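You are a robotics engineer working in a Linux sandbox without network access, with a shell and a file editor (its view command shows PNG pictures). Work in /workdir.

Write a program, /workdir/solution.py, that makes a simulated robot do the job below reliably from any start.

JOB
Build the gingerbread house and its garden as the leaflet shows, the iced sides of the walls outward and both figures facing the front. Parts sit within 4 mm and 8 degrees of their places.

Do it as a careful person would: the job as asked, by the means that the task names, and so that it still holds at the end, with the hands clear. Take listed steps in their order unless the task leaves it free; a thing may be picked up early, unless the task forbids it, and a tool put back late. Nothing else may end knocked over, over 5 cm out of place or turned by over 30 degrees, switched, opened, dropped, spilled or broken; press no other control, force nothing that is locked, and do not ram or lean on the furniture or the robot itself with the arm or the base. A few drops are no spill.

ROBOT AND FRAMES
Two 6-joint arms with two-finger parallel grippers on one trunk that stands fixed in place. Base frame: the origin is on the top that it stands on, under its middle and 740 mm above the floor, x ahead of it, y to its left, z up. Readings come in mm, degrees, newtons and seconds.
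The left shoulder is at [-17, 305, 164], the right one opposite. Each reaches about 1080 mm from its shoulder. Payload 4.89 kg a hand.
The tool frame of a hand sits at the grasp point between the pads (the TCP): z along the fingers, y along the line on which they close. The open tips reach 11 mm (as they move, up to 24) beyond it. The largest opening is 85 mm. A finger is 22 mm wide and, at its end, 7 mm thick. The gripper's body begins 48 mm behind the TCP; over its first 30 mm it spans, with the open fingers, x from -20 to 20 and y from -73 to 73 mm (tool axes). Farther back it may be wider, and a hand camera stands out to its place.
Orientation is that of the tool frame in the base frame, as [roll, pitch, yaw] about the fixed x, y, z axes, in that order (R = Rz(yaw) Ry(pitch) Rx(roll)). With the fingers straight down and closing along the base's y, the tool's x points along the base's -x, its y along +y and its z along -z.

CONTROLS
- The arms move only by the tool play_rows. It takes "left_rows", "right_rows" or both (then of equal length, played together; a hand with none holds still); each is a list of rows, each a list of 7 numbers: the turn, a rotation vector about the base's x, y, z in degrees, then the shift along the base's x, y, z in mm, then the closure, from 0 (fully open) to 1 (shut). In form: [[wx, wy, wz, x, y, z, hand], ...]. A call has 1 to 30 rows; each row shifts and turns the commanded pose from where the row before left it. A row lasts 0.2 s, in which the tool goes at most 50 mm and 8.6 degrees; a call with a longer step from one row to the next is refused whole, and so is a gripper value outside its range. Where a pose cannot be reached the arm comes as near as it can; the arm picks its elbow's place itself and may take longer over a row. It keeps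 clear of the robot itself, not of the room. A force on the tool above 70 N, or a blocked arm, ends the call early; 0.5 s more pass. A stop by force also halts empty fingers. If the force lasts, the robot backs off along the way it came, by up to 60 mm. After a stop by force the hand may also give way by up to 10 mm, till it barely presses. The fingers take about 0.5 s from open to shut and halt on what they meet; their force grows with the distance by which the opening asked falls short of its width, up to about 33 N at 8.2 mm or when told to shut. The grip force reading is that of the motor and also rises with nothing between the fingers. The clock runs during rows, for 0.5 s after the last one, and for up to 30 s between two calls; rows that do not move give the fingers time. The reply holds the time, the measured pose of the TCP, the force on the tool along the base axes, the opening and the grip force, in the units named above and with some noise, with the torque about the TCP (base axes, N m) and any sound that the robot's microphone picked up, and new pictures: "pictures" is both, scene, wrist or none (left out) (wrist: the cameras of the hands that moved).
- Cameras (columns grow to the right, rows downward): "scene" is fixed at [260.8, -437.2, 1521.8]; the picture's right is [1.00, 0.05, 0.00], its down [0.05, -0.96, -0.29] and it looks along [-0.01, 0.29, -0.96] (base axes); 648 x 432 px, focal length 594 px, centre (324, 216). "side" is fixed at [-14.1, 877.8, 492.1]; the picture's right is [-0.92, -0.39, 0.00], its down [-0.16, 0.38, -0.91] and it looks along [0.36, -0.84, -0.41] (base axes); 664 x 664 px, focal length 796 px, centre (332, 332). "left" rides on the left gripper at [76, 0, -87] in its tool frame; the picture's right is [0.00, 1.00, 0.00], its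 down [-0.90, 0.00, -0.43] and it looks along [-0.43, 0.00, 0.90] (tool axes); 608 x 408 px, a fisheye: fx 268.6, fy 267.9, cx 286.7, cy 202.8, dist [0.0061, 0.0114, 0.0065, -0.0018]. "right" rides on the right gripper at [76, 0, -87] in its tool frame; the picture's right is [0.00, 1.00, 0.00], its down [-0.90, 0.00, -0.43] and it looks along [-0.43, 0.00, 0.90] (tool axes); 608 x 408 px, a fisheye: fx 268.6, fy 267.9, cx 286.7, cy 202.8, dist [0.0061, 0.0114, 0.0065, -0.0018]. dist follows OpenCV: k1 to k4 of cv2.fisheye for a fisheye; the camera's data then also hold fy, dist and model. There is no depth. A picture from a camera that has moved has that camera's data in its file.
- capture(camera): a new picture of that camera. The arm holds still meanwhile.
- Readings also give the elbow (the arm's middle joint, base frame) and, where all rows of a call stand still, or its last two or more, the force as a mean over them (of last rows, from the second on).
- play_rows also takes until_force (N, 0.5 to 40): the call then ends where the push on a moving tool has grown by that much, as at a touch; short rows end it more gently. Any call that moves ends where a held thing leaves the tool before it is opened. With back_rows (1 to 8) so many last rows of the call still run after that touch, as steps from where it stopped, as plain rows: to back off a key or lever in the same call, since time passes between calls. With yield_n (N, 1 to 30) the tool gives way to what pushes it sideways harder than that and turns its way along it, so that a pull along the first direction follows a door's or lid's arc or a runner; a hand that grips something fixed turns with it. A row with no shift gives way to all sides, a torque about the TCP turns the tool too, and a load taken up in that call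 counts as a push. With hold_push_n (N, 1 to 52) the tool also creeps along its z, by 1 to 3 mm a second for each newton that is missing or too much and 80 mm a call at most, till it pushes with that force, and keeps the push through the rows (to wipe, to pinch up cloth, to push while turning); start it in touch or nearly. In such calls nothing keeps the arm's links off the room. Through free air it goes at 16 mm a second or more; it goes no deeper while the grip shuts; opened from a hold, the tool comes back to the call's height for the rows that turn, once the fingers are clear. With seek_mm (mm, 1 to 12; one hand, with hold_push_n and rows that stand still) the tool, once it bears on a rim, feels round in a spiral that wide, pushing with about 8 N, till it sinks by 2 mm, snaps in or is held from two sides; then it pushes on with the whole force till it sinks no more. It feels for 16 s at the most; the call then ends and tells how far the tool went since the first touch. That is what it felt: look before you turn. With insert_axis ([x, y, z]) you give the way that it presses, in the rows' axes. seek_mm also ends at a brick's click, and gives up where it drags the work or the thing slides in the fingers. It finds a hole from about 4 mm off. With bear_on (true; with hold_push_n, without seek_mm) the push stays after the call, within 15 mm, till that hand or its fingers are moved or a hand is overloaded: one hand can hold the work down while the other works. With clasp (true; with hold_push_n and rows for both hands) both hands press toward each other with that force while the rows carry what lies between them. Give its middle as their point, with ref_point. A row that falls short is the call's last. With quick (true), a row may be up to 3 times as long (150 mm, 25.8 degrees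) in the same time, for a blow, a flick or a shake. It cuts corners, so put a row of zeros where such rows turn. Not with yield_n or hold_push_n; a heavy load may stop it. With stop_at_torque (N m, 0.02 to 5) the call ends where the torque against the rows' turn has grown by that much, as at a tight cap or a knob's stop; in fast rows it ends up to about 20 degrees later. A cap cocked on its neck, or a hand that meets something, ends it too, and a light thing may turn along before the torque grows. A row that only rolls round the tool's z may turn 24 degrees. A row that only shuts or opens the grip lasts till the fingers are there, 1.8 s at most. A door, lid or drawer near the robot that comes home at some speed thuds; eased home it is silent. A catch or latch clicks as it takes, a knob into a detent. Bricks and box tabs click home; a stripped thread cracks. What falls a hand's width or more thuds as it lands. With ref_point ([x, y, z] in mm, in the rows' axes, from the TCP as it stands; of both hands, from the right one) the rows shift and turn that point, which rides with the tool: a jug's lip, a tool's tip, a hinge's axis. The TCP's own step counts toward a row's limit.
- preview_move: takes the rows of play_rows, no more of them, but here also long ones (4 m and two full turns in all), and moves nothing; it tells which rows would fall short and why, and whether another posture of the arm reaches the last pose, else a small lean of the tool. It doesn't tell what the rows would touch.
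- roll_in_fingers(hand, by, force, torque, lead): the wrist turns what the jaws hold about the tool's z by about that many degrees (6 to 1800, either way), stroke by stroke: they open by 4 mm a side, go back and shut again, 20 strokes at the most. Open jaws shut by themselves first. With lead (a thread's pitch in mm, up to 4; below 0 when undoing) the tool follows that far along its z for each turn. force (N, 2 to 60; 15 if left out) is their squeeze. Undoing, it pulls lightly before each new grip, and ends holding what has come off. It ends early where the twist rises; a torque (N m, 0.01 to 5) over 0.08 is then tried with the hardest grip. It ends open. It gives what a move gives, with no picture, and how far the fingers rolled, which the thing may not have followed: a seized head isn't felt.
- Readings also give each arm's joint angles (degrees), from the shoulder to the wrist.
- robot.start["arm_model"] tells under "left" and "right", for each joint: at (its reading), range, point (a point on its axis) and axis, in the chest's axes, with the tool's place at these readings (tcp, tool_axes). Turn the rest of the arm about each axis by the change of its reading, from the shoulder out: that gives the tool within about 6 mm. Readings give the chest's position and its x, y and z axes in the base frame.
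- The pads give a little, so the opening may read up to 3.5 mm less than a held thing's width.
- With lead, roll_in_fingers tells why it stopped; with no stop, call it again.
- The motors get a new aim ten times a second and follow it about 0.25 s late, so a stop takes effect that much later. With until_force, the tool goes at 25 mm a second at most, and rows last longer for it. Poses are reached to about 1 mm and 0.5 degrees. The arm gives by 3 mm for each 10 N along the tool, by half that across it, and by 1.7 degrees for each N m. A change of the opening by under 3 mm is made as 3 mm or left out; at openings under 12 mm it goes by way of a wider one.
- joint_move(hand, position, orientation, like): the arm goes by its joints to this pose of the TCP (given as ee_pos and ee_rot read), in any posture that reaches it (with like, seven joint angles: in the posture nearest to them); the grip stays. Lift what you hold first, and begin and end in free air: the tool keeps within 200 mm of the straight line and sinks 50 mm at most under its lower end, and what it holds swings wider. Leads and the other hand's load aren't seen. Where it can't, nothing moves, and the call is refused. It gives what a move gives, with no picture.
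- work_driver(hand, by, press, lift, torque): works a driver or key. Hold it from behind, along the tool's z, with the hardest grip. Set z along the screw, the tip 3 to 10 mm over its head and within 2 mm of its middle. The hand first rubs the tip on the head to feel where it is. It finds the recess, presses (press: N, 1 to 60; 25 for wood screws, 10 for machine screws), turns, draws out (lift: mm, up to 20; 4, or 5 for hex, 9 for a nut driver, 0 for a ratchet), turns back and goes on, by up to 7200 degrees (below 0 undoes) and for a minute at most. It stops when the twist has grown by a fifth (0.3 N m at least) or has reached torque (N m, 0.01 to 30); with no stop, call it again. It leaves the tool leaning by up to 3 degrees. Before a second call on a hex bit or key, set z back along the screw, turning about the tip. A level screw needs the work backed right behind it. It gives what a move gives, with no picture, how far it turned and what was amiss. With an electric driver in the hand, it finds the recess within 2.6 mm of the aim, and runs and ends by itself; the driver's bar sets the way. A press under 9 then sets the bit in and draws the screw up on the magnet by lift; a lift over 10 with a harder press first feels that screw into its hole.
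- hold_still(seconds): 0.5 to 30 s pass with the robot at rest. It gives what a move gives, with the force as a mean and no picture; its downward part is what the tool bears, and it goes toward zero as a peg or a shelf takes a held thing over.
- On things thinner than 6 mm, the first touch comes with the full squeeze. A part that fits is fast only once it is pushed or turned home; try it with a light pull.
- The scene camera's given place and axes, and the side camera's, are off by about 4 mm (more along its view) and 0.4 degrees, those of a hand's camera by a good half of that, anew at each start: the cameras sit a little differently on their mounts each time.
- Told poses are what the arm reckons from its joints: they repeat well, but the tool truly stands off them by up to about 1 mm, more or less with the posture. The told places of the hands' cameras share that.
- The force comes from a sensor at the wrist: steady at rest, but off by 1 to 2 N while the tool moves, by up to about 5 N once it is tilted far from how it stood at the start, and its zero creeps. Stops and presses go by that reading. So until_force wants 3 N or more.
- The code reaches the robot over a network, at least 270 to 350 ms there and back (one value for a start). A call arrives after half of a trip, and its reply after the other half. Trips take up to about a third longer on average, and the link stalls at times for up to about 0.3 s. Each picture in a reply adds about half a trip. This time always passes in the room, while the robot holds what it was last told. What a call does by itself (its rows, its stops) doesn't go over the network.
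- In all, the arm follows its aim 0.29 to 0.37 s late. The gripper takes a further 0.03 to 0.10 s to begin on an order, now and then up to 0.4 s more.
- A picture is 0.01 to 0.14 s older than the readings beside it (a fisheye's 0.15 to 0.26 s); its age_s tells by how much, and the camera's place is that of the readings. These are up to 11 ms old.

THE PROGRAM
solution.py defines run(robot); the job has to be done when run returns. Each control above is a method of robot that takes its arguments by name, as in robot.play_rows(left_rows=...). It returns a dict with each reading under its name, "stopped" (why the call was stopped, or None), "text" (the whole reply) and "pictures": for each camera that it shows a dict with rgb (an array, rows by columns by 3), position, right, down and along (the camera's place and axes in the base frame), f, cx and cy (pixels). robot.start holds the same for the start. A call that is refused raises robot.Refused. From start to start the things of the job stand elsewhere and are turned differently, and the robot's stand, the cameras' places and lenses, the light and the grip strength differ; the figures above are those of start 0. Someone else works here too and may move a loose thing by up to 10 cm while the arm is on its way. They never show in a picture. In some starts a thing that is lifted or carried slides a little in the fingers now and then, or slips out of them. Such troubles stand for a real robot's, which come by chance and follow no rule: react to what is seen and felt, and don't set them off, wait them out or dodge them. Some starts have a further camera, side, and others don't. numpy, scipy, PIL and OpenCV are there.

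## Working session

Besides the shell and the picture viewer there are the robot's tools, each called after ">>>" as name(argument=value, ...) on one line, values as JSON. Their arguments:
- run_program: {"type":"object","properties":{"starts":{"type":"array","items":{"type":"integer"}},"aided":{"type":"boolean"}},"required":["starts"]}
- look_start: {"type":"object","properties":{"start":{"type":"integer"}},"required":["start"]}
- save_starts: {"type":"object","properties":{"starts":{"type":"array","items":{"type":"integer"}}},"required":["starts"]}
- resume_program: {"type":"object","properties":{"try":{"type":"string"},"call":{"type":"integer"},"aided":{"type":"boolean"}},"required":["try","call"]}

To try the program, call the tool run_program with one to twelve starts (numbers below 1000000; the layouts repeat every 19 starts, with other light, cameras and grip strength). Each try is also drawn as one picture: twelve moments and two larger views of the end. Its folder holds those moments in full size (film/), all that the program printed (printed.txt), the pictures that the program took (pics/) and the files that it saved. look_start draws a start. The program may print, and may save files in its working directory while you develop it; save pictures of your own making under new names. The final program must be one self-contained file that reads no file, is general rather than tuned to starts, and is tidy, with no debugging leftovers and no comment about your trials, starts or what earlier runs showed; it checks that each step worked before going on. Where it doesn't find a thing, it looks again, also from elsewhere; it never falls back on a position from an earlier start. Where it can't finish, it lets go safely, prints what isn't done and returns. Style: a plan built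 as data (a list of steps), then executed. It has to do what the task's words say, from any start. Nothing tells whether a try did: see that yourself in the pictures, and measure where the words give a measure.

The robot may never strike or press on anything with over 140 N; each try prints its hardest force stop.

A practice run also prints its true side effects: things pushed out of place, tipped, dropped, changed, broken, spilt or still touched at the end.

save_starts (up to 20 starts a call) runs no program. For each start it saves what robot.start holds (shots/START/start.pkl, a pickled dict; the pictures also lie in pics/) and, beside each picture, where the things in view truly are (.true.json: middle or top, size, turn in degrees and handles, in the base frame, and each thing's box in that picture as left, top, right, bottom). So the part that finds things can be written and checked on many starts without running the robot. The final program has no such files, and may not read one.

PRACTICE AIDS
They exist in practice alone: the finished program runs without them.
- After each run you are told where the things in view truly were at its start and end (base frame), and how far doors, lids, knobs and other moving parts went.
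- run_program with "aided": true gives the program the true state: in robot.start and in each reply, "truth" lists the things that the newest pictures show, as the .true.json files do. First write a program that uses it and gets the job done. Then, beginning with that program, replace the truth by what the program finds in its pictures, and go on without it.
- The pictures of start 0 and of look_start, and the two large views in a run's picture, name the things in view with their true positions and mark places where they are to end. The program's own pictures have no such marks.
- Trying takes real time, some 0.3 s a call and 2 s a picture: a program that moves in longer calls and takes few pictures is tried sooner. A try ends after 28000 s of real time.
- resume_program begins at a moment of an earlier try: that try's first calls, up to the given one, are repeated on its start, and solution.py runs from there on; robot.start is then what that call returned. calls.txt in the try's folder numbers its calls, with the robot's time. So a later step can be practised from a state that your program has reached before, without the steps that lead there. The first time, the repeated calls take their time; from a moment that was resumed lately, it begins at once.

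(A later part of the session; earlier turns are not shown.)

```bash
cd /workdir && cat src/30_vision.py src/35_search.py
```

```text
# ----------------------------------------------------------------------------
# Vision: the shapes are drawn as a camera should see them and fitted to its edges
# ----------------------------------------------------------------------------


class Body:
    """A shape, or a mere frame, at a pose that is given in its parent or else in the base frame."""

    def __init__(self, name, shape=None, local=None, parent=None):
        self.name, self.shape, self.local, self.parent = name, shape, local, parent

    @property
    def world(self):
        return self.parent.world @ self.local if self.parent else self.local

    def chain(self):
        return [self, *(self.parent.chain() if self.parent else ())]

    def put(self, world, parent=None):
        self.local, self.parent = inv(parent.world) @ world if parent else world, parent


class View:
    """A picture from a hand's camera. `balls` stand for the robot, which hides a part of the scene."""

    def __init__(self, picture, hand, mount, balls):
        self.rgb = np.asarray(picture["rgb"], np.float32)
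        self.focal = np.array([picture["f"], picture.get("fy", picture["f"])])
        self.centre = np.array([picture["cx"], picture["cy"]])
        self.fisheye = picture.get("model") == "fisheye"
        self.distortion = np.r_[np.asarray(picture.get("dist", np.zeros(4)))[::-1], 1.0]
        self.hand, self.mount = hand, mount
        self.robot_depth = self.depth_of(balls)

    @property
    def camera(self):
        return self.hand.local @ self.mount.local

    def depth_of(self, balls):
        image = np.full(self.rgb.shape[:2], 1e5, np.float32)
        eye, axis = self.camera[:3, 3], self.camera[:3, 2]
        turn = np.arange(12)[:, None] * np.pi / 6
        for ball in balls[np.argsort(-norm(balls[:, :3] - eye))]:
            distance, ray = norm(ball[:3] - eye), unit(ball[:3] - eye)
            if distance > 1.3 * ball[3] and ray @ axis > 0.2:
                side = unit(np.cross(ray, axis + 1e-3))
                rim = np.cos(turn) * side + np.sin(turn) * np.cross(ray, side)
                outline = self.project(eye + 100 * (ray + rim * math.tan(math.asin(ball[3] / distance))))
                cv2.fillConvexPoly(image, np.round(outline).astype(np.int32), float(distance - ball[3]))
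        return image

    def project(self, points):
        q = apply(inv(self.camera), points)
        if self.fisheye:
            radius = np.maximum(norm(q[..., :2]), 1e-9)
            angle = np.minimum(np.arctan2(radius, q[..., 2]), 1.5)
            scale = angle * np.polyval(self.distortion, angle ** 2) / radius
        else:
            scale = 1 / np.maximum(q[..., 2], 1.0)
        return self.centre + self.focal * q[..., :2] * scale[..., None]

    def rays(self, pixels):
        q = (np.asarray(pixels, float) - self.centre) / self.focal
        radius = np.maximum(norm(q), 1e-9)
        angle = np.arctan(radius)
        for _ in range(6 if self.fisheye else 0):
            angle = radius / np.polyval(self.distortion, angle ** 2)
        rays = np.concatenate([q * (np.sin(angle) / radius)[..., None], np.cos(angle)[..., None]], -1)
        return rays @ self.camera[:3, :3].T

    def shows(self, pixels, border=3):
        height, width = self.rgb.shape[:2]
        inside = np.all((pixels > border) & (pixels < np.array([width, height]) - 1 - border), axis=-1)
        return inside & (norm((pixels - self.centre) / self.focal) < 1.1) if self.fisheye else inside

    def colours(self, pixels):
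        """The picture at a two-dimensional array of pixel positions."""
        pixels = pixels.astype(np.float32)
        return cv2.remap(self.rgb, pixels[..., 0], pixels[..., 1], cv2.INTER_LINEAR, borderMode=cv2.BORDER_REPLICATE)

    def draw(self, bodies, pixels):
        """Expected colour and depth at these pixels, and whether the robot shows there."""
        rays, origin = self.rays(pixels).reshape(-1, 3), self.camera[:3, 3]
        depth = np.where(rays[:, 2] < -0.1, origin[2] / np.maximum(-rays[:, 2], 0.1), 1e4)
        colour = np.where(depth[:, None] < 1e4, WOOD, ROOM).astype(float)
        for body in bodies:
            T = body.world
            d, normal, c = body.shape.cast(apply(inv(T), origin), rays @ T[:3, :3])
            nearer = d < depth
            depth[nearer] = d[nearer]
            colour[nearer] = c[nearer] * np.clip(0.64 + 0.48 * normal[nearer] @ T[2, :3], 0.5, 1.0)[:, None]
        size = pixels.shape[:-1]
        return colour.reshape(*size, 3), depth.reshape(size), look_up(self.robot_depth, pixels) < depth.reshape(size)


def look_up(image, pixels):
    column, row = np.moveaxis(np.round(pixels).astype(int), -1, 0)
    return image[np.clip(row, 0, image.shape[0] - 1), np.clip(column, 0, image.shape[1] - 1)]


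OPPONENT = np.array([[0.13, 0.13, 0.13], [1.0, -1.0, 0.0], [0.0, 1.0, -1.0]]).T
HALF_PIXELS = np.arange(-5, 6) * 0.5
WINDOW = np.exp(-0.5 * (HALF_PIXELS / 1.5) ** 2)


class Edges:
    """Points on those edges of a body that should show in a view, each with its expected colour step."""

    def __init__(self, view, body, bodies, spacing=4.0):
        self.view, self.body = view, body
        shape, T = body.shape, body.world
        eye = apply(inv(T), view.camera[:3, 3])
        facing = np.einsum("esk,ek->es", shape.sides, eye - shape.ends[:, 0]) > 0
        sharp = np.einsum("ek,ek->e", shape.sides[:, 0], shape.sides[:, 1]) < 0.9
        chosen = np.flatnonzero((facing[:, 0] != facing[:, 1]) | (facing.all(1) & sharp))
        ends = view.project(apply(T, shape.ends[chosen]))
        counts = np.floor(np.minimum(norm(ends[:, 1] - ends[:, 0]), 600) / spacing + 0.6).astype(int)
        self.edge = np.repeat(chosen, counts)
        self.fraction = np.concatenate([[], *((np.arange(n) + 0.5) / max(n, 1) for n in counts)])
        span = shape.ends[self.edge, 1] - shape.ends[self.edge, 0]
        self.points, self.tangents = shape.ends[self.edge, 0] + self.fraction[:, None] * span, unit(span)
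        self.keep(view.shows(self.locate()[0]))

        _, depth, _ = view.draw(bodies, self.locate()[0])
        self.keep(depth > norm(self.points - eye) - 1.0)
        pixels, normals = self.locate()
        across = np.arange(-6, 7) * 0.5 + 0.25
        colour, _, hidden = view.draw(bodies, pixels[:, None] + across[:-1, None] * normals[:, None])
        steps = np.diff(colour @ OPPONENT, axis=1) / (colour.mean((1, 2))[:, None, None] + 25)
        own = norm(steps[:, 5])
        blur = np.exp(-0.5 * ((HALF_PIXELS[:, None] - HALF_PIXELS) / 0.7) ** 2)
        pattern = np.einsum("ij,njc->nic", blur / blur[5].sum(), steps) * WINDOW[:, None]
        strength = np.sqrt((pattern ** 2).sum((1, 2)))
        good = (own > 0.05) & (strength > 0.018) & ~hidden.any(1)
        self.keep(good)
        self.pattern, self.strength = (pattern / np.maximum(strength, 1e-9)[:, None, None])[good], strength[good]
        self.targets = self.normals = self.weights = None

    def keep(self, mask):
        self.points, self.tangents = self.points[mask], self.tangents[mask]
        self.edge, self.fraction = self.edge[mask], self.fraction[mask]

    def locate(self):
        T = self.body.world
        pixels = self.view.project(apply(T, self.points))
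        along = unit(self.view.project(apply(T, self.points + 0.2 * self.tangents)) - pixels)
        return pixels, along[:, ::-1] * [-1, 1]

    def match(self, reach):
        """Looks across each edge, up to reach pixels, for the expected colour step."""
        pixels, normals = self.locate()
        self.targets, self.normals, self.weights = pixels, normals, np.zeros(len(pixels))
        if not len(pixels):
            return
        half = int(round(2 * reach)) + 1
        across = np.arange(-half - 6, half + 6) * 0.5 + 0.25
        line = pixels[:, None] + across[:, None] * normals[:, None]
        along = normals[:, None, ::-1] * [1, -1]
        colour = sum(self.view.colours(line + k * along) for k in (-1, 0, 1)) / 3
        slide = np.lib.stride_tricks.sliding_window_view
        steps = slide(np.diff(colour @ OPPONENT, axis=1), 11, axis=1) * WINDOW
        steps = steps / (slide(colour.mean(2), 12, axis=1).mean(2) + 25)[..., None, None]
        response = np.einsum("nsck,nkc->ns", steps, self.pattern)
        likeness = response / np.sqrt((steps ** 2).sum((2, 3)) + 1e-5)
        contrast = np.minimum(response / self.strength[:, None], 1.0)
        offsets = np.arange(-half, half + 1) * 0.5
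        peak = np.zeros(response.shape, bool)
        peak[:, 1:-1] = (response[:, 1:-1] >= response[:, :-2]) & (response[:, 1:-1] > response[:, 2:])
        quality = np.where(peak & (contrast > 0.2) & (likeness > 0.5), np.sqrt(np.abs(contrast)) * likeness ** 2, 0)
        best = np.clip((quality * np.exp(-0.5 * (offsets / reach) ** 2)).argmax(1), 1, 2 * half - 1)
        rows = np.arange(len(best))
        before, at, after = (response[rows, best + k] for k in (-1, 0, 1))
        fine = np.clip(0.5 * (before - after) / np.minimum(before - 2 * at + after, -1e-9), -0.5, 0.5)
        self.targets = pixels + (offsets[best] + 0.5 * fine)[:, None] * normals
        self.weights = quality[rows, best] * np.minimum(self.strength / 0.05, 1.0)

    def misses(self):
        return ((self.locate()[0] - self.targets) * self.normals).sum(1)

    def slopes(self):
        """How the misses change with a twist of each frame that carries the body or the camera."""
        points = apply(self.body.world, self.points)
        here = self.view.project(points)
        gradient = np.stack([((self.view.project(points + 0.1 * axis) - here) * self.normals).sum(1) / 0.1
                             for axis in np.eye(3)], axis=1)
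        links = [(link, link.world, 1) for link in self.body.chain()]
        links += [(self.view.hand, self.view.hand.local, -1), (self.view.mount, self.view.camera, -1)]
        result = []
        for link, frame, sign in links:
            g = sign * gradient @ frame[:3, :3]
            result.append((link, np.c_[g, np.radians(np.cross(apply(inv(frame), points), g))]))
        return result

    def agreement(self):
        """The weight of the points that lie on a matching edge, and that of all."""
        worth = np.minimum(self.strength / 0.05, 1.0)
        return (worth * (self.weights > 0) * np.exp(-0.5 * (self.misses() / 0.9) ** 2)).sum(), worth.sum()


def fit(views, bodies, shown, play, reaches=(7, 4, 2.5, 1.5), spacing=4.0):
    """Moves the frames in `play` till the edges of the `shown` bodies lie on those of the pictures.

    `play` gives for each frame how far it may be off in each of its own six directions. Returns for each
    shown body the share of its expected edges that was found."""
    start = {link: link.local for link in play}
    column = {link: slice(6 * i, 6 * i + 6) for i, link in enumerate(play)}
    spread = np.maximum(np.concatenate([[], *play.values()]), 1e-4)
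    groups = []
    for stage, reach in enumerate(reaches):
        if stage in (0, len(reaches) - 2):
            groups = [Edges(view, body, bodies, spacing) for view in views for body in shown]
        for edges in groups:
            edges.match(reach)
        slopes = [np.zeros((len(edges.points), len(spread))) for edges in groups]
        for edges, J in zip(groups, slopes):
            for link, slope in edges.slopes():
                if link in play:
                    J[:, column[link]] += slope
        for scale in (0.6 * reach, 0.35 * reach, 0.25 * reach) if play else ():
            away = np.concatenate([twist_of(inv(start[link]) @ link.local) for link in play])
            normal, pull = np.diag(spread ** -2.0), -away / spread ** 2
            for edges, J in zip(groups, slopes):
                misses = edges.misses()
                weights = edges.weights / (1 + (misses / scale) ** 2) ** 2
                normal += J.T @ (J * weights[:, None])
                pull -= J.T @ (weights * misses)
            change = np.linalg.solve(normal, pull)
            for link in play:
                link.local = link.local @ twisted(change[column[link]])
    sums = {body: np.sum([edges.agreement() for edges in groups if edges.body is body], axis=0) for body in shown}
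    return {body: found / (expected + 3) for body, (found, expected) in sums.items()}


# ----------------------------------------------------------------------------
# Search: a thing is sought where the pictures show its colours and the known things don't explain them
# ----------------------------------------------------------------------------

WORK_AREA = np.array([[40.0, -620.0], [680.0, 720.0]])


def logs(rgb):
    return np.log(np.asarray(rgb, np.float32) + 30)


def tones(log_rgb):
    """Brightness and two measures of hue, scaled so that like colours lie within about 1 of each other."""
    red, green, blue = np.moveaxis(log_rgb, -1, 0)
    chroma = np.stack([red - green, (red + green - 2 * blue) / 2], -1)
    strength = norm(chroma)[..., None] + 1e-6
    return np.concatenate([0.65 * (red + green + blue)[..., None], 2.4 * np.log1p(strength / 0.17) * chroma / strength], -1)


def likeness(these, those):
    return 1 / (1 + ((these - those) ** 2).sum(-1))


class Evidence:
    def __init__(self, view, bodies):
        height, width = view.rgb.shape[:2]
        pixels = np.stack(np.meshgrid(np.arange(0.5, width, 2), np.arange(0.5, height, 2)), -1)
        expected, depth, hidden = view.draw(bodies, pixels)
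        ground = view.camera[:2, 3] + view.rays(pixels)[..., :2] * depth[..., None]
        red, green, blue = np.moveaxis(view.colours(pixels), -1, 0)
        bare = ((expected == WOOD).all(-1) & ~hidden & view.shows(pixels) & (red > green) & (green > blue)
                & (red > 1.12 * blue) & ((ground > WORK_AREA[0]) & (ground < WORK_AREA[1])).all(-1))
        cast = np.median(logs(view.colours(pixels)[bare]), axis=0) - logs(WOOD) if bare.sum() > 200 else 0
        expected, depth = (cv2.resize(image, (width, height), interpolation=cv2.INTER_NEAREST)
                           for image in (tones(logs(expected)), depth))
        self.view, self.seen = view, tones(logs(cv2.GaussianBlur(view.rgb, (0, 0), 0.6)) - cast)
        self.depth = np.minimum(depth + 8, view.robot_depth)
        self.explained = np.max([likeness(self.seen, np.roll(expected, shift, (0, 1)))
                                 for shift in ((0, 0), (2, 0), (-2, 0), (0, 2), (0, -2))], axis=0)

    def at(self, points, colour):
        """How much the picture speaks for this colour at the points (none: for nothing new), and if it shows them."""
        pixels = self.view.project(points)
        shown = self.view.shows(pixels) & (norm(points - self.view.camera[:3, 3]) < look_up(self.depth, pixels))
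        value = look_up(self.explained, pixels)
        if colour is not None:
            value = likeness(look_up(self.seen, pixels), tones(logs(colour))) - value
        return value * shown, shown


def family_of(body, bodies):
    return [body, *(other for other in bodies if body in other.chain()[1:])]


def skin(family, count=150):
    """Points with their colours on the upper side of these bodies, and points without a colour round them."""
    random = np.random.default_rng(0)
    middle, radius = apply(family[0].world, family[0].shape.middle), family[0].shape.radius
    targets = apply(family[0].world, random.uniform(family[0].shape.low - 2, family[0].shape.high + 2, (6 * count, 3)))
    rays = unit(random.normal([0, 0, -1], [0.3, 0.3, 0], targets.shape))
    origins = targets - 400 * rays
    depth, colours = np.full(len(rays), np.inf), np.zeros((len(rays), 3))
    for body in family:
        d, _, c = body.shape.cast(apply(inv(body.world), origins), rays @ body.world[:3, :3])
        colours[d < depth], depth = c[d < depth], np.minimum(d, depth)
    hit = np.flatnonzero(depth < np.inf)[:count]
    points = origins[hit] + depth[hit, None] * rays[hit]
    corners = apply(family[0].world, family[0].shape.balls[:, :3])
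    ways = unit(random.normal(0, [1, 1, 0], (count // 2, 3)))
    around = corners[(corners @ ways.T).argmax(0)] + (5 + radius / 20) * ways
    around[:, 2] = np.minimum(around[:, 2], middle[2])
    return np.concatenate([points, around]), [*map(tuple, colours[hit]), *[None] * len(around)]


def candidates(evidence, body, bodies, rests, yaws, area, count):
    """The likeliest poses of the body: one of its resting poses, turned, and shifted to a point of the area."""
    pitch = float(np.clip(body.shape.radius / 18, 2.5, 9))
    margin = int(2 * body.shape.radius / pitch) + 6
    xs, ys = (np.arange(-margin, int((high - low) / pitch) + 1 + margin) * pitch + low for low, high in area.T)
    grid = np.stack([*np.meshgrid(xs, ys, indexing="ij"), np.zeros((len(xs), len(ys)))], -1)

    @functools.cache
    def plan_view(level, colour):
        values, shown = np.sum([e.at(grid + level * pitch * UP, colour) for e in evidence], axis=0)
        return (values / (shown + 0.5)).astype(np.float32)

    found = []
    for rest in rests:
        body.put(rest)
        points, colours = skin(family_of(body, bodies))
        for yaw in np.arange(*yaws, 6 if body.shape.radius > 60 else 12):
            cells = np.round(apply(pose(yaw=yaw), points) / pitch).astype(int)
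            score = sum(plan_view(k, colour)[margin + i:len(xs) - margin + i, margin + j:len(ys) - margin + j]
                        for (i, j, k), colour in zip(cells, colours)) / len(cells)
            for _ in range(3):
                i, j = np.unravel_index(score.argmax(), score.shape)
                found.append((score[i, j], pose(xs[margin + i], ys[margin + j], yaw=yaw) @ rest))
                score[max(i - 8, 0):i + 9, max(j - 8, 0):j + 9] = -9
    best = []
    for score, T in sorted(found, key=lambda item: -item[0]):
        if len(best) < count and all(gap(T, other)[0] > 12 or gap(T, other)[1] > 25 for _, other in best):
            best.append((score, T))
    return best


def search(views, bodies, body, rests, play, yaws=(0, 360), area=WORK_AREA, count=6):
    """Puts the body where it fits the pictures best. Returns how sure that is, from 0 to 1."""
    family = family_of(body, bodies)
    known = [other for other in bodies if other not in family]
    evidence = [Evidence(view, known) for view in views]
    results = []
    for _, T in candidates(evidence, body, bodies, rests, yaws, area, count):
        body.put(T)
        shares = fit(views, known + family, family, {body: play}, (9, 6, 4, 2.5, 1.5))
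        points, colours = skin(family)
        values, shown = np.sum([np.sum(e.at(points[[c == colour for c in colours]], colour), axis=1)
                                for colour in set(colours) - {None} for e in evidence], axis=0)
        results.append((np.mean([shares[body], np.mean([*shares.values()])]), values / (shown + 10), body.local))
    share, value, body.local = max(results, key=lambda result: result[0] + result[1])
    return share, value, results
```

```bash
cd /workdir && cat src/40_robot.py src/50_arm.py
```

```text
# ----------------------------------------------------------------------------
# The robot: kinematics, and rows of (x, y, z, radius) balls that stand for its parts
# ----------------------------------------------------------------------------

SHOULDER = np.array([60.0, 420.0, 164.0])
UPPER_ARM, FOREARM, WRIST_OFFSET, WRIST_LINK, HAND_LENGTH = 425.0, 392.0, 134.0, 100.0, 242.0
JOINT_LOW = np.array([-160.0, -85.0, 20.0, -55.0, 22.0, -168.0])
JOINT_HIGH = np.array([160.0, 100.0, 161.0, 262.0, 158.0, 168.0])
CAMERA_MOUNT = pose(76, 0, -87.4, -25.5, 0, 90)
WIDE_OPEN = 85.0


def about(axis, degrees):
    """A stack of rotation matrices about one axis."""
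    c, s = np.cos(np.radians(degrees)), np.sin(np.radians(degrees))
    R = np.tile(np.eye(3), (len(c), 1, 1))
    i, j = (axis + 1) % 3, (axis + 2) % 3
    R[:, i, i], R[:, i, j], R[:, j, i], R[:, j, j] = c, -s, s, c
    return R


def joints_at(side, tools):
    """Joint angles for a stack of tool poses; not a number where a pose is out of reach."""
    mirror = np.diag([1.0, side, 1.0, 1.0])
    tools = mirror @ np.reshape(tools, (-1, 4, 4)) @ mirror
    wrist = tools[:, :3, 3] - HAND_LENGTH * tools[:, :3, 2] - SHOULDER
    with np.errstate(invalid="ignore"):
        swing = np.degrees(np.arctan2(wrist[:, 1], wrist[:, 0]) + np.arcsin(WRIST_OFFSET / norm(wrist[:, :2])))
        swing = (swing + 180) % 360 - 180
        back = about(2, -swing)
        R, wrist = back @ tools[:, :3, :3], np.einsum("kij,kj->ki", back, wrist)
        lean, bend = np.degrees(np.arctan2(-R[:, 0, 2], -R[:, 2, 2])), np.degrees(np.arccos(-R[:, 1, 2]))
        wrist = wrist - WRIST_LINK * about(1, lean)[:, :, 0]
        elbow = np.arccos((wrist[:, 0] ** 2 + wrist[:, 2] ** 2 - UPPER_ARM ** 2 - FOREARM ** 2) / (2 * UPPER_ARM * FOREARM))
        lift = np.arctan2(wrist[:, 0], wrist[:, 2]) - np.arctan2(FOREARM * np.sin(elbow), UPPER_ARM + FOREARM * np.cos(elbow))
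        rest = about(0, 90 - bend) @ about(1, -lean) @ R @ FINGERS_DOWN[:3, :3]
        lift, elbow, roll = np.degrees([lift, elbow, np.arctan2(rest[:, 1, 0], rest[:, 0, 0])])
        joints = np.stack([-swing, lift, elbow, lift + elbow - lean, bend, roll], axis=1)
        joints[~((joints > JOINT_LOW) & (joints < JOINT_HIGH)).all(1)] = np.nan
    return joints


def skeleton(side, joints):
    """The corner points of the arm, from its foot to its hand, and the tool's pose, for a stack of joint angles."""
    swing, lift, elbow, wrist, bend, roll = np.reshape(joints, (-1, 6)).T
    plane = about(2, -swing)
    across = plane[:, :, 1]
    leaned = plane @ about(1, lift + elbow - wrist)
    R = leaned @ about(0, bend - 90) @ about(2, roll) @ FINGERS_DOWN[:3, :3]
    links = [0 * across + SHOULDER * [1, 1, 0], 0 * across + SHOULDER * UP, -138 * across,
             UPPER_ARM * (plane @ about(1, lift))[:, :, 2], 131 * across,
             FOREARM * (plane @ about(1, lift + elbow))[:, :, 2], (7 - WRIST_OFFSET) * across,
             WRIST_LINK * leaned[:, :, 0], 115 * R[:, :, 2]]
    points = np.cumsum(np.stack(links, axis=1), axis=1)
    tools = np.tile(np.eye(4), (len(R), 1, 1))
    tools[:, :3, :3], tools[:, :3, 3] = R, points[:, -2] + HAND_LENGTH * R[:, :, 2]
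    mirror = np.diag([1.0, side, 1.0, 1.0])
    return points * [1, side, 1], mirror @ tools @ mirror


def rod(a, b, radius, count):
    return np.c_[np.linspace(a, b, count), np.full(count, radius)]


def carried(poses, balls):
    """The balls, riding with each of a stack of poses."""
    centres = balls[:, :3] @ np.swapaxes(poses[:, :3, :3], 1, 2) + poses[:, None, :3, 3]
    return np.concatenate([centres, np.broadcast_to(balls[:, 3:], (*centres.shape[:2], 1))], axis=2)


LINK_RADII = np.array([72.0, 72.0, 56.0, 68.0, 50.0, 52.0, 52.0, 46.0])
LINK_COUNTS = np.array([4, 4, 12, 4, 12, 4, 4, 5])
LINK_OF_BALL = np.repeat(np.arange(8), LINK_COUNTS)
ALONG_LINK = np.concatenate([np.linspace(0, 1, count) for count in LINK_COUNTS])[:, None]
MAST = np.concatenate([rod((-70, 0, 60), (45, 0, 60), 45, 5), rod((-30, 0, 90), (-180, 0, 800), 26, 28),
                       rod((-130, -40, 850), (-130, 40, 850), 75, 3)])
HAND_BULK = np.concatenate([rod((0, -38, -8), (0, 38, -8), 32, 3), rod((0, -40, -65), (0, 40, -65), 38, 3),
                            rod((-15, 0, -105), (62, 0, -105), 42, 3)])


def link_balls(points):
    centres = points[:, LINK_OF_BALL] * (1 - ALONG_LINK) + points[:, LINK_OF_BALL + 1] * ALONG_LINK
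    return np.concatenate([centres, np.broadcast_to(LINK_RADII[LINK_OF_BALL, None], (*centres.shape[:2], 1))], axis=2)


def finger_reach(opening):
    """How far the fingertips stand beyond the tool's origin."""
    return 24.5 - 13 * ((opening - 13) / 72) ** 2


def closure_for(opening):
    return float(np.interp(opening, [0, 8.9, 25.1, 42.4, 85.2], [1, 0.9, 0.7, 0.5, 0]))


def hand_balls(opening):
    """The gripper and its camera in the tool frame."""
    half, tip = opening / 2, finger_reach(opening)
    finger = [rod((x, half + 3.5, tip - 3.5), (x, half + 3.5, tip - 34), 3.6, 7) for x in (-7.7, -2.6, 2.6, 7.7)]
    for x in (-1, 1):
        finger += [rod((3.5 * x, half + 7, tip - 12), (5 * x, half + 7.5, tip - 38), 6.5, 6),
                   rod((5 * x, half + 20, tip - 50), (6 * x, 58, -76), 14, 5),
                   rod((12 * x, half + 10, tip - 48), (12 * x, 14, -58), 8.5, 4)]
    finger = np.concatenate(finger)
    return np.concatenate([finger, finger * [1, -1, 1, 1], rod((0, -36, -72), (0, 36, -72), 24, 5),
                           rod((0, 0, -108), (0, 0, -130), 42, 2), rod((-36, 0, -96), (-36, 0, -112), 22, 2),
                           rod((40, 0, -120), (68, 0, -112), 14, 3), rod((78, -4, -99), (78, 4, -99), 22, 2)])


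def room_among(balls, bodies, enough=30.0):
    """For each of a stack of sets of balls, the room that it keeps from the table and the bodies."""
    room = np.minimum((balls[..., 2] - balls[..., 3]).min(1), enough)
    owner, balls = np.repeat(np.arange(len(balls)), balls.shape[1]), balls.reshape(-1, 4)

    def outside(points, box):
        return norm(np.maximum(np.maximum(box.low - points, points - box.high), 0))

    low = balls[:, 2] - balls[:, 3]
    for body in bodies:
        T = body.world
        index = np.flatnonzero(low < apply(T, body.shape.middle)[2] + body.shape.radius + enough)
        points = apply(inv(T), balls[index, :3])
        near = outside(points, body.shape) - balls[index, 3] < enough
        points, index = points[near], index[near]
        for solid in body.shape.solids if len(index) else ():
            if solid.hard:
                distance = outside(points, solid)
                near = np.flatnonzero(distance - balls[index, 3] < room[owner[index]])
                beyond = (points[near] @ solid.planes[:, :3].T + solid.planes[:, 3]).max(1)
                np.minimum.at(room, owner[index[near]], np.maximum(distance[near], beyond) - balls[index[near], 3])
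    return room


def room_between(these, those):
    """The same for two stacks of sets of balls."""
    offsets = these[:, :, None, :3] - those[:, None, :, :3]
    return (norm(offsets) - these[:, :, None, 3] - those[:, None, :, 3]).min((1, 2))


# ----------------------------------------------------------------------------
# An arm: its readings, its moves and its camera
# ----------------------------------------------------------------------------

TRAVEL_ROOM = 10.0
ARM_ROOM = 25.0


class Setback(Exception):
    """Something did not go as planned, so that the step has to be begun anew."""


def efforts(tools, step, turn):
    """How many rows each stretch between successive poses needs."""
    turns = Rotation.from_matrix(tools[1:, :3, :3] @ np.swapaxes(tools[:-1, :3, :3], 1, 2)).magnitude()
    return np.maximum(norm(np.diff(tools[:, :3, 3], axis=0)) / step, np.degrees(turns) / turn)


def straight(start, end, fractions):
    turn = Rotation.from_matrix(end[:3, :3] @ start[:3, :3].T).as_rotvec()
    tools = np.tile(start, (len(fractions), 1, 1))
    tools[:, :3, :3] = Rotation.from_rotvec(np.outer(fractions, turn)).as_matrix() @ start[:3, :3]
    tools[:, :3, 3] += np.outer(fractions, end[:3, 3] - start[:3, 3])
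    return tools


def eased(effort):
    """The fractions of a move after each row, with a soft start and a soft end."""
    speeds = np.r_[0.25, 0.6, np.ones(max(math.ceil(effort - 1.8), 0)), 0.6, 0.25, 0.1]
    return np.cumsum(speeds) / speeds.sum()


def facing(target, ray, distance, roll):
    """The tool pose whose camera sees the target along this ray, a little above its fingers."""
    level = unit(np.cross(ray, [-0.01, 0.0, 1.0]))
    T = np.eye(4)
    T[:3] = np.c_[level, np.cross(ray, level), ray, target - distance * ray]
    return T @ pose(yaw=roll) @ pose(roll=-12) @ inv(CAMERA_MOUNT)


class Arm:
    def __init__(self, robot, name, obstacles):
        self.robot, self.name, self.obstacles = robot, name, obstacles
        self.side = 1 if name == "left" else -1
        self.rest = pose(330, 600 * self.side, 400) @ FINGERS_DOWN
        self.mount = Body("mount", local=CAMERA_MOUNT)
        self.random = np.random.default_rng(0)
        self.other = self.load = None
        self.told, self.hand = np.eye(4), Body("hand", local=np.eye(4))
        self.read(robot.start)
        self.closure = closure_for(self.opening)

    @property
    def tool(self):
        """The tool's pose: the one that is told, with what the last pictures corrected."""
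        return self.hand.local

    def read(self, reply):
        told = pose(*reply[f"{self.name}_ee_pos"], *reply[f"{self.name}_ee_rot"])
        self.told, self.hand = told, Body("hand", local=self.tool @ inv(self.told) @ told)
        self.joints = np.delete(reply[f"{self.name}_joint angles"], 2)
        self.opening = reply[f"{self.name}_grip_width"]
        self.force = np.array(reply[f"{self.name}_ft_force"])
        if self.load:
            self.load.parent = self.hand

    def balls(self):
        links = link_balls(skeleton(self.side, self.joints)[0])
        return np.concatenate([links[0], carried(self.tool[None], hand_balls(self.opening))[0]])

    def bulk(self, joints):
        points, tools = skeleton(self.side, joints)
        hand = HAND_BULK
        if self.load:
            hand = np.vstack([hand, [*apply(self.load.local, self.load.shape.middle), self.load.shape.radius]])
        return np.concatenate([link_balls(points)[:, LINK_OF_BALL > 0], carried(tools, hand)], axis=1)

    def room(self, joints, opening, ignore=(), alone=False, with_load=True):
        """The room that the arm keeps from everything, for a stack of joint angles."""
        joints = np.reshape(joints, (-1, 6))
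        room, valid = np.full(len(joints), -np.inf), ~np.isnan(joints).any(1)
        if not valid.any():
            return room
        points, tools = skeleton(self.side, joints[valid])
        links, bulk, hand = link_balls(points), self.bulk(joints[valid]), hand_balls(opening)
        if self.load and with_load:
            hand = np.concatenate([hand, carried(self.load.local[None], self.load.shape.balls)[0]])
        balls = np.concatenate([links[:, LINK_OF_BALL > 2], carried(tools, hand)], axis=1)
        bodies = [body for body in self.obstacles if body is not self.load and body not in ignore]
        hands = bulk[:, np.count_nonzero(LINK_OF_BALL):]
        wrist = np.concatenate([links[:, LINK_OF_BALL > 6], hands], axis=1)
        others = self.other.bulk(joints_at(-self.side, self.other.rest) if alone else self.other.joints)
        room[valid] = np.min([room_among(balls, bodies), room_between(bulk, MAST[None]),
                              room_between(wrist, links[:, LINK_OF_BALL < 3]),
                              room_between(hands, links[:, LINK_OF_BALL == 4]),
                              room_between(bulk, others) - ARM_ROOM], axis=0)
        return room

    def play(self, tools, **options):
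        """Takes the tool through these poses, one a row. Returns why it was stopped, if it was."""
        tools = np.concatenate([self.tool[None], tools])
        turns = Rotation.from_matrix(tools[1:, :3, :3] @ np.swapaxes(tools[:-1, :3, :3], 1, 2)).as_rotvec(degrees=True)
        rows = np.c_[turns, np.diff(tools[:, :3, 3], axis=0), np.full(len(turns), self.closure)].tolist()
        for first in range(0, len(rows), 30):
            reply = self.robot.play_rows(**{f"{self.name}_rows": rows[first:first + 30]}, **options)
            self.read(reply)
            if reply["stopped"]:
                return reply["stopped"]
        return None

    def arrive(self, tools):
        stopped = self.play(tools)
        distance, angle = gap(self.tool, tools[-1])
        if stopped or distance > 4 or angle > 2:
            raise Setback(f"the {self.name} arm did not arrive ({stopped or 'it fell short'})")

    def move(self, goal, step=30.0):
        self.arrive(straight(self.tool, goal, eased(efforts(np.array([self.tool, goal]), step, 6.0)[0])))

    def feel(self, goal, force, step=2.0):
        """Goes straight toward the goal and stops at a touch. Returns whether there was one."""
        count = math.ceil(efforts(np.array([self.tool, goal]), step, 2.0)[0] + 1e-6)
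        return bool(self.play(straight(self.tool, goal, np.arange(1, count + 1) / count), until_force=force))

    def grip(self, opening):
        self.closure = closure_for(opening)
        self.play(np.array([self.tool] * 3))

    def route(self, goal, opening):
        """A free way to the goal as stretches of joint angles, or None."""
        end = joints_at(self.side, goal)[0]
        start_room, end_room = self.room([self.joints, end], opening)
        if end_room < 0:
            return None
        needed = min(TRAVEL_ROOM, start_room - 1, end_room - 1)
        detours = [[]] + [[shifted(self.told, up * UP), shifted(goal, down * UP)]
                          for up, down in ((60, 60), (140, 0), (0, 140), (140, 140), (260, 260))]
        for _ in range(60):
            middle = straight(self.told, goal, [0.5])[0]
            detours.append([shifted(T, self.random.normal([0, 0, 120], spread))
                            for T, spread in ((self.told, 50), (middle, 130), (goal, 50))])
        for detour in detours:
            corners = [self.joints, *(q for q in joints_at(self.side, detour) if not np.isnan(q[0])), end]
            stretches = [np.linspace(a, b, int(efforts(skeleton(self.side, np.linspace(a, b, 9))[1], 9, 3).sum()) + 2)
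                         for a, b in zip(corners, corners[1:])]
            joints = np.concatenate(stretches)
            if all(self.room(joints[first::4], opening).min() > needed for first in (0, 2, 1, 3) if first < len(joints)):
                return stretches
        return None

    def travel(self, goal, opening=None):
        """Goes to the goal through free air; the other arm makes way if it has to."""
        widest = max(opening or 0, self.opening)
        stretches = self.route(goal, widest)
        if stretches is None and gap(self.other.told, self.other.rest)[0] > 10 and goal is not self.rest:
            self.other.travel(self.other.rest)
            stretches = self.route(goal, widest)
        if stretches is None:
            raise Setback(f"there is no free way for the {self.name} arm")
        joints = np.concatenate(stretches)
        effort = np.r_[0, np.cumsum(efforts(skeleton(self.side, joints)[1], 42, 7.5) + 1e-6)]
        rows = np.stack([np.interp(eased(effort[-1]) * effort[-1], effort, q) for q in joints.T], axis=1)
        self.hand.local = self.told
        if opening is not None:
            self.closure = closure_for(opening)
        self.arrive(skeleton(self.side, rows)[1])

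    def look(self):
        picture = self.robot.capture(camera=self.name)["pictures"][self.name]
        return View(picture, self.hand, self.mount, np.concatenate([self.balls(), self.other.balls(), MAST]))
```

```bash
cd /workdir && cat dev/lib.py dev/rec.py dev/fake.py dev/survey0.py dev/t9.py dev/build.sh
```

```text
import sys, json, glob, pickle, os, time
for f in sorted(glob.glob('/workdir/src/*.py')):
    exec(compile(open(f).read(), f, 'exec'))
def loadpic(path):
    d=json.load(open(path[:-4]+'.json')); d['rgb']=cv2.imread(path)[...,::-1].copy(); return d
def pics(run,cam=''):
    return sorted(glob.glob(f'{run}/pics/*{cam}.png'))
def save(path,rgb): cv2.imwrite(path,np.ascontiguousarray(np.clip(rgb,0,255).astype(np.uint8)[...,::-1]))
def grid(ims,n):
    h=max(i.shape[0] for i in ims); w=max(i.shape[1] for i in ims)
    ims=[np.pad(i,((0,h-i.shape[0]),(0,w-i.shape[1]),(0,0))) for i in ims]
    while len(ims)%n: ims.append(np.zeros_like(ims[0]))
    return np.vstack([np.hstack(ims[i:i+n]) for i in range(0,len(ims),n)])
def rect(view,T,x0,x1,y0,y1,res,step=10,plane='xy'):
    u,v=np.meshgrid(np.arange(x0,x1,res),np.arange(y1,y0,-res))
    P=np.stack([u,v,0*u],-1) if plane=='xy' else np.stack([u,0*u,v],-1)
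    px=view.project(apply(T,P)).astype(np.float32)
    im=np.clip(cv2.remap(view.rgb,px[...,0],px[...,1],cv2.INTER_CUBIC),0,255).astype(np.uint8)
    if step:
        for x in range(int(np.ceil(x0/step))*step,int(x1),step):
            a=int(round((x-x0)/res)); cv2.putText(im,str(x),(a-10,12),0,0.33,(0,0,0),1)
            for y in range(int(np.floor(y1/step))*step,int(y0),-step): cv2.circle(im,(a,int(round((y1-y)/res))),1,(255,0,255),-1)
        for y in range(int(np.floor(y1/step))*step,int(y0),-step): cv2.putText(im,str(y),(2,int((y1-y)/res)+4),0,0.33,(0,0,0),1)
    return im
def overlay(view,bodies,show,k=3,crop=True,spacing=3.0,pad=15):
    im=np.clip(cv2.resize(view.rgb,None,fx=k,fy=k,interpolation=cv2.INTER_CUBIC),0,255).astype(np.uint8); allp=[]
    for b in show:
        e=Edges(view,b,bodies,spacing); e.match(1.5); px,_=e.locate(); allp.append(px)
        for p,w,m in zip(px,e.weights,e.misses()):
            q=((p+0.5)*k-0.5)*16
            cv2.circle(im,(int(q[0]),int(q[1])),16,(0,200,0) if w>0 and abs(m)<0.6 else (255,255,0) if w>0 else (255,0,255),-1,cv2.LINE_AA,4)
    allp=np.concatenate(allp)
    if crop and len(allp):
        lo=np.maximum(allp.min(0)-pad,0).astype(int)*k; hi=(allp.max(0)+pad).astype(int)*k; im=im[lo[1]:hi[1],lo[0]:hi[0]]
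    return im
def render(view,bodies,s=1):
    h,w=view.rgb.shape[:2]; px=np.stack(np.meshgrid(np.arange(0,w,s),np.arange(0,h,s)),-1).astype(float)
    return view.draw(bodies,px)[0]
def show6(T): 
    return np.r_[T[:3,3],Rotation.from_matrix(T[:3,:3]).as_euler('xyz',degrees=True)].round(2)
np.set_printoptions(suppress=True,linewidth=200)
def recorded(run):
    """the log of a run, with the pictures put back"""
    log=pickle.load(open(run+'/rec.pkl','rb'))
    for name,kw,r in log[1:]:
        pass
    files=[f for f in pics(run)][len(log[0][2]['pictures']):]; k=0
    for name,kw,r in log[1:]:
        for c,p in r.get('pictures',{}).items():
            assert c in files[k],(c,files[k]); p['file']=files[k]; k+=1
    return log
def withrgb(p): return {**p,'rgb':cv2.imread(p['file'])[...,::-1].copy()}
class _R: pass
def views_of(run,mounts=None):
    log=recorded(run); rb=_R(); rb.start=log[0][2]; L,R=Arm(rb,'left',[]),Arm(rb,'right',[]); L.other,R.other=R,L; A={'left':L,'right':R}; V=[]
    for i,(name,kw,r) in enumerate(log[1:],1):
        if name=='capture':
            a=A[kw['camera']]; v=View(withrgb(r['pictures'][a.name]),a.hand,a.mount,np.concatenate([a.balls(),a.other.balls(),MAST])); v.call=i; V.append(v)
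        for a in A.values():
            if a.name+'_ee_pos' in r and a.name+'_rows' in kw: a.read(r)
    return V,A,log
def survey_run(s): return glob.glob(f'/workdir/runs/00[45]_start{s}')[0]
def fixed_view(p,balls=None):
    u,_,vt=np.linalg.svd(np.array([p['right'],p['down'],p['along']]).T); T=np.eye(4); T[:3,:3]=u@vt; T[:3,3]=p['position']
    return View(p,Body('h',None,T),Body('m',None,np.eye(4)),MAST if balls is None else balls)
def shape_fit(P,make,items,names,reach=2.0,iters=3,extra=None,sigma=1.0):
    """items: (view, body, bodies, make-args)"""
    extra=extra or {}
    for it in range(iters+1):
        cache={}
        for v,b,bodies,arg in items:
            if arg not in cache:
                S=make(P,*arg); shape=Shape(S)
                cache[arg]=shape,np.array([(np.concatenate([t.points[s.edges[:,:2]] for s,t in zip(S,make({**P,n:P[n]+0.01},*arg))])-shape.ends)/0.01 for n in names])
            b.shape=cache[arg][0]
        if it==iters: break
        col={b:len(names)+6*i for i,b in enumerate(extra)}; N=len(names)+6*len(extra); Js=[];rs=[];ws=[]
        for v,b,bodies,arg in items:
            D=cache[arg][1]; e=Edges(v,b,bodies,3.0); e.match(reach); sl=e.slopes()
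            d=D[:,e.edge,0]*(1-e.fraction[:,None])+D[:,e.edge,1]*e.fraction[:,None]
            J=np.zeros((len(e.points),N)); J[:,:len(names)]=np.einsum('pnk,nk->np',d,sl[0][1][:,:3])
            for l,j in sl:
                if l in col: J[:,col[l]:col[l]+6]+=j
            Js.append(J);rs.append(e.misses());ws.append(e.weights)
        J=np.concatenate(Js);r=np.concatenate(rs);w=np.concatenate(ws); x=np.zeros(N)
        sp=np.maximum(np.concatenate([np.ones(len(names))*sigma,*extra.values()]),1e-4)
        for sc in (reach*.8,reach*.5,0.7,0.7):
            ww=w/(1+((r+J@x)/sc)**2)**2
            x=np.linalg.solve(J.T@(J*ww[:,None])+np.diag(sp**-2.),-J.T@(ww*r))
        for i,n in enumerate(names): P[n]+=x[i]
        for b in extra: b.local=b.local@twisted(x[col[b]:col[b]+6])
    print('fit',len(r),(w>0).mean().round(2),np.median(np.abs((r+J@x)[w>0])).round(3),{k:round(float(P[k]),1) for k in names})
def run3_views(idx):
    run='/workdir/runs/003_start17'; log=json.load(open(run+'/log.json')); P=pics(run)[4:]
    M={'left':Body('m',None,CAMERA_MOUNT@pose(2.08,.27,-3,-.14,0,-.14)),'right':Body('m',None,CAMERA_MOUNT@pose(1.87,1.14,3.09,-.11,-.09,.13))}
    def tool(i,h):
        k=h[0].upper(); T=np.eye(4);T[:3,3]=log[i][k][0];T[:3,:3]=log[i][k][1];return T
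    V=[]
    for i in idx:
        balls=np.concatenate([carried(tool(i,h)[None],hand_balls(log[i][h[0].upper()][2]))[0] for h in M]); h=log[i]['cam']
        V.append(View(loadpic(P[i]),Body('h',None,tool(i,h)),M[h],balls))
    return V


import pickle, time, traceback
np.set_printoptions(suppress=True, linewidth=200)
def show6(T):
    return np.r_[T[:3,3],Rotation.from_matrix(T[:3,:3]).as_euler('xyz',degrees=True)].round(1)
class Recorder:
    def __init__(self, robot):
        self._r = robot; self.Refused = robot.Refused; self.start = robot.start; self.log = [('start', {}, self.strip(robot.start))]; self.wall = {}
    def strip(self, r):
        r = dict(r)
        if 'pictures' in r: r['pictures'] = {c: {k: v for k, v in p.items() if k != 'rgb'} for c, p in r['pictures'].items()}
        return r
    def __getattr__(self, name):
        def call(**kw):
            t = time.time(); r = getattr(self._r, name)(**kw); self.log.append((name, kw, self.strip(r)))
            w = self.wall.setdefault(name, [0, 0]); w[0] += 1; w[1] += time.time() - t
            if r.get('stopped') and 'until_force' not in kw: print('   [call', len(self.log) - 1, 'stopped:', r['stopped'], ']')
            return r
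        return call
_run = run
def run(robot):
    global REC
    REC = Recorder(robot); t = time.time()
    try:
        _run(REC)
    except Exception:
        print(traceback.format_exc())
    finally:
        pickle.dump(REC.log, open('rec.pkl', 'wb'))
        print('wall %.0f cpu %.0f' % (time.time() - t, time.process_time()), {k: (v[0], round(v[1])) for k, v in REC.wall.items()})
exec(open('/workdir/solution.py').read())
import sys
class Fake:
    class Refused(Exception): pass
    def __init__(s,n):
        s.start=pickle.load(open(f'/workdir/shots/{n}/start.pkl','rb')); s.r=dict(s.start); s.T={h:pose(*s.r[h+'_ee_pos'],*s.r[h+'_ee_rot']) for h in('left','right')}
    def play_rows(s,**kw):
        for h,sd in (('left',1),('right',-1)):
            for row in kw.get(h+'_rows',[]):
                assert norm(row[:3])<8.6 and norm(row[3:6])<50,row
                s.T[h][:3,:3]=Rotation.from_rotvec(row[:3],degrees=True).as_matrix()@s.T[h][:3,:3]; s.T[h][:3,3]+=row[3:6]
            s.r[h+'_ee_pos']=s.T[h][:3,3].copy(); s.r[h+'_ee_rot']=Rotation.from_matrix(s.T[h][:3,:3]).as_euler('xyz',degrees=True); s.r[h+'_joint angles']=np.insert(joints_at(sd,s.T[h])[0],2,0)
        return dict(s.r)
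    def capture(s,camera): return s.start
    def preview_move(s,**kw): return {}
import os; os.chdir('/tmp')
for n in range(19): run(Fake(n))
def run(robot):
    obstacles = [Body('fog', Shape([block((100, 800), (-700, 700), (0, 275), ROOM)]), np.eye(4))]
    L, R = Arm(robot, 'left', obstacles), Arm(robot, 'right', obstacles)
    L.other, R.other = R, L
    for a in (L, R):
        a.move(shifted(a.tool, max(380 - a.tool[2, 3], 0) * UP))
    for a, y in ((L, 430), (R, 30), (R, -230), (L, 170)):
        a.travel(facing(np.array([280., y, 0]), -UP, 480, 0), WIDE_OPEN); a.look()
    r = robot.preview_move(left_rows=[[0, 0, 0, -150, 200, -300, 0], [0, 0, 0, -100, 0, 0, 0], [0, 0, 0, 200, 0, 0, 0], [0, 0, 0, 1000, 0, 0, 0]])
    open('preview.txt', 'w').write(repr(r))
exec(open('/workdir/dev/lib.py').read())
SH=dict(gable=gable_shape(),wall=wall_shape(),pointed=pointed_shape(),forked=forked_shape(),fence=fence_shape())
BOARD,ROOF,STICK,LEAF=board_shape(),roof_shape(),stick_shape(),leaflet_shape()
FLAT=[10,10,0,0,0,5]
def survey(s,verbose=True):
    V,A,log=views_of(survey_run(s)); truth=log[0][2]['truth']
    bodies=[]; out=[]
    def find(b,rests,play,kids=(),**kw):
        t=time.time(); bodies.extend([b,*kids]); sh,val,res=search(V,bodies,b,rests,play,**kw)
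        res=sorted(res,key=lambda r:-r[0]-r[1]); oth=[r for r in res if gap(r[2],b.local)[0]>15 or gap(r[2],b.local)[1]>20]
        p=show6(b.world).round(0).astype(int)
        print(f' {b.name[:4]} {sh:.2f}/{val:.2f}','(%.2f/%.2f)'%oth[0][:2] if oth else '',*(p[[0,1,2,5]] if b.name in('roof','lolli') else p[[5]]),end=';')
    print('\n',s,end=':')
    find(Body('board',BOARD,np.eye(4)),[np.eye(4)],FLAT,count=4)
    b=bodies[0]; (round(fit(V,[b],[b],{**{a.mount:[3,3,3,.2,.2,.2] for a in A.values()},b:[3,3,0,0,0,1]},(6,4,2.5,1.5))[b],2))
    for side in (1,-1):
        tray=Body('tray',tray_shape(side),np.eye(4))
        kids=[Body(n,SH.get(n) or (snowman_shape() if side>0 else man_shape()),pose(side*x,y,8),tray) for n,(x,y,_) in RACKS.items()]
        find(tray,[np.eye(4)],FLAT,kids,count=4)
    find(Body('leaflet',LEAF,np.eye(4)),[np.eye(4)],[20,20,0,0,0,8],yaws=(-135,-44),area=np.array([[300,-350],[660,600.]]),count=4)
    for k in range(2): find(Body('roof',ROOF,np.eye(4)),[pose(z=8)],[5,5,3,2,2,5],yaws=(0,180),count=4)
    find(Body('stick',STICK,np.eye(4)),[pose(z=13.5)],[5,5,3,0,2,5],yaws=(0,180),count=4)
    for c in (ORANGE,PURPLE): find(Body('lolli',lollipop_shape(c),np.eye(4)),[pose(z=55.5),pose(z=10.5,roll=82),pose(z=18.5,roll=80)],[5,5,5,8,8,0])
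    return V,bodies
if __name__=='__main__':
    for s in map(int,sys.argv[1:]):
        V,bodies=survey(s)
        pickle.dump([(b.name,b.world) for b in bodies],open(f'tmp/surv{s}.pkl','wb'))
    if 0: save('tmp/a.png',grid([overlay(v,bodies,bodies,2,crop=False,spacing=4)[:700,100:1100] for v in V],2))
#!/bin/bash
# usage: build.sh [extra files...]   (no args: the final program)
cd /workdir; cat src/*.py "$@" > solution.py; python3 -m py_compile solution.py && wc -l solution.py
```

```bash
cd /workdir && ls runs | head -40; ls runs/003_start17/pics | head -60; cat start0/pics/000_scene.true.json 2>/dev/null | head -50; ls shots/0 shots/0/pics; python3 -c "
import json,glob
f=glob.glob('shots/0/pics/*scene*.true.json')[0]
d=json.load(open(f)); 
for t in (d if isinstance(d,list) else d.get('things',d)): print(t)
"
```

```text
002_start2
003_start17
004_start0
004_start1
004_start2
004_start3
004_start4
004_start5
004_start6
004_start7
004_start8
004_start9
005_start10
005_start11
005_start12
005_start13
005_start14
005_start15
005_start16
005_start17
005_start18
000_left.json
000_left.png
000_right.json
000_right.png
000_scene.json
000_scene.png
000_side.json
000_side.png
002_left.json
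002_left.png
005_left.json
005_left.png
009_left.json
009_left.png
012_left.json
012_left.png
016_left.json
016_left.png
022_right.json
022_right.png
024_right.json
024_right.png
028_right.json
028_right.png
031_right.json
031_right.png
035_right.json
035_right.png
042_left.json
042_left.png
045_left.json
045_left.png
046_right.json
046_right.png
048_left.json
048_left.png
051_left.json
051_left.png
052_right.json
052_right.png
054_left.json
054_left.png
057_left.json
057_left.png
058_right.json
058_right.png
060_left.json
060_left.png
063_left.json
063_left.png
064_right.json
064_right.png
066_left.json
066_left.png
069_left.json
069_left.png
070_right.json
070_right.png
073_right.json
073_right.png
shots/0:
pics
start.pkl

shots/0/pics:
000_left.json
000_left.png
000_left.true.json
000_right.json
000_right.png
000_right.true.json
000_scene.json
000_scene.png
000_scene.true.json
000_side.json
000_side.png
000_side.true.json
{'name': 'iced house board', 'centre': [269.0, 64.0, 13.0], 'size': [290.0, 220.0, 26.0], 'yaw': -5.0, 'tilt': 0, 'foot_top_z': [0.0, 26.0], 'box': [271, 156, 388, 247]}
{'name': 'gingerbread gable', 'centre': [365.0, 278.0, 60.0], 'size': [133.0, 7.0, 104.0], 'yaw': -92.0, 'tilt': 0, 'foot_top_z': [8.0, 112.0], 'box': [365, 98, 372, 145]}
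{'name': 'gingerbread gable', 'centre': [335.0, -189.0, 60.0], 'size': [133.0, 7.0, 104.0], 'yaw': -89.0, 'tilt': 0, 'foot_top_z': [8.0, 112.0], 'box': [350, 265, 356, 318]}
{'name': 'gingerbread wall', 'centre': [318.0, 258.0, 36.0], 'size': [88.0, 7.0, 56.0], 'yaw': -92.0, 'tilt': 0, 'foot_top_z': [8.0, 64.0], 'box': [349, 112, 354, 150]}
{'name': 'gingerbread wall', 'centre': [289.0, -168.0, 36.0], 'size': [88.0, 7.0, 56.0], 'yaw': -89.0, 'tilt': 0, 'foot_top_z': [8.0, 64.0], 'box': [332, 264, 337, 303]}
{'name': 'forked tree half', 'centre': [321.0, 342.0, 38.0], 'size': [56.0, 7.0, 60.0], 'yaw': -92.0, 'tilt': 0, 'foot_top_z': [8.0, 68.0], 'box': [351, 94, 355, 113]}
{'name': 'forked tree half', 'centre': [290.0, -251.0, 38.0], 'size': [56.0, 7.0, 60.0], 'yaw': -89.0, 'tilt': 0, 'foot_top_z': [8.0, 68.0], 'box': [332, 306, 336, 329]}
{'name': 'pointed tree half', 'centre': [369.0, 390.0, 46.0], 'size': [56.0, 7.0, 76.0], 'yaw': -92.0, 'tilt': 0, 'foot_top_z': [8.0, 84.0], 'box': [368, 79, 374, 102]}
{'name': 'pointed tree half', 'centre': [336.0, -301.0, 46.0], 'size': [56.0, 7.0, 76.0], 'yaw': -89.0, 'tilt': 0, 'foot_top_z': [8.0, 84.0], 'box': [349, 327, 354, 350]}
{'name': 'gingerbread man', 'centre': [323.0, 404.0, 40.0], 'size': [43.0, 7.0, 64.0], 'yaw': -92.0, 'tilt': 0, 'foot_top_z': [8.0, 72.0], 'box': [353, 74, 357, 93]}
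{'name': 'snowman biscuit', 'centre': [290.0, -313.0, 41.0], 'size': [32.0, 7.0, 66.0], 'yaw': -89.0, 'tilt': 0, 'foot_top_z': [8.0, 74.0], 'box': [331, 336, 335, 350]}
{'name': 'biscuit fence', 'centre': [218.0, 391.0, 26.0], 'size': [72.0, 7.0, 36.0], 'yaw': -92.0, 'tilt': 0, 'foot_top_z': [8.0, 44.0], 'box': [315, 74, 320, 102]}
{'name': 'biscuit fence', 'centre': [186.0, -299.0, 26.0], 'size': [72.0, 7.0, 36.0], 'yaw': -89.0, 'tilt': 0, 'foot_top_z': [8.0, 44.0]}
{'name': 'gingerbread roof panel', 'centre': [211.0, 279.0, 20.0], 'size': [124.0, 75.0, 23.0], 'yaw': -92.0, 'tilt': 0, 'foot_top_z': [8.0, 31.0], 'box': [297, 104, 328, 147]}
{'name': 'lollipop', 'centre': [263.0, 415.0, 18.0], 'size': [21.0, 21.0, 58.0], 'yaw': 163.0, 'tilt': 90, 'foot_top_z': [5.0, 31.0], 'box': [330, 73, 339, 90]}
{'name': 'gingerbread roof panel', 'centre': [181.0, -187.0, 20.0], 'size': [124.0, 75.0, 23.0], 'yaw': -89.0, 'tilt': 0, 'foot_top_z': [8.0, 31.0], 'box': [277, 266, 308, 316]}
```

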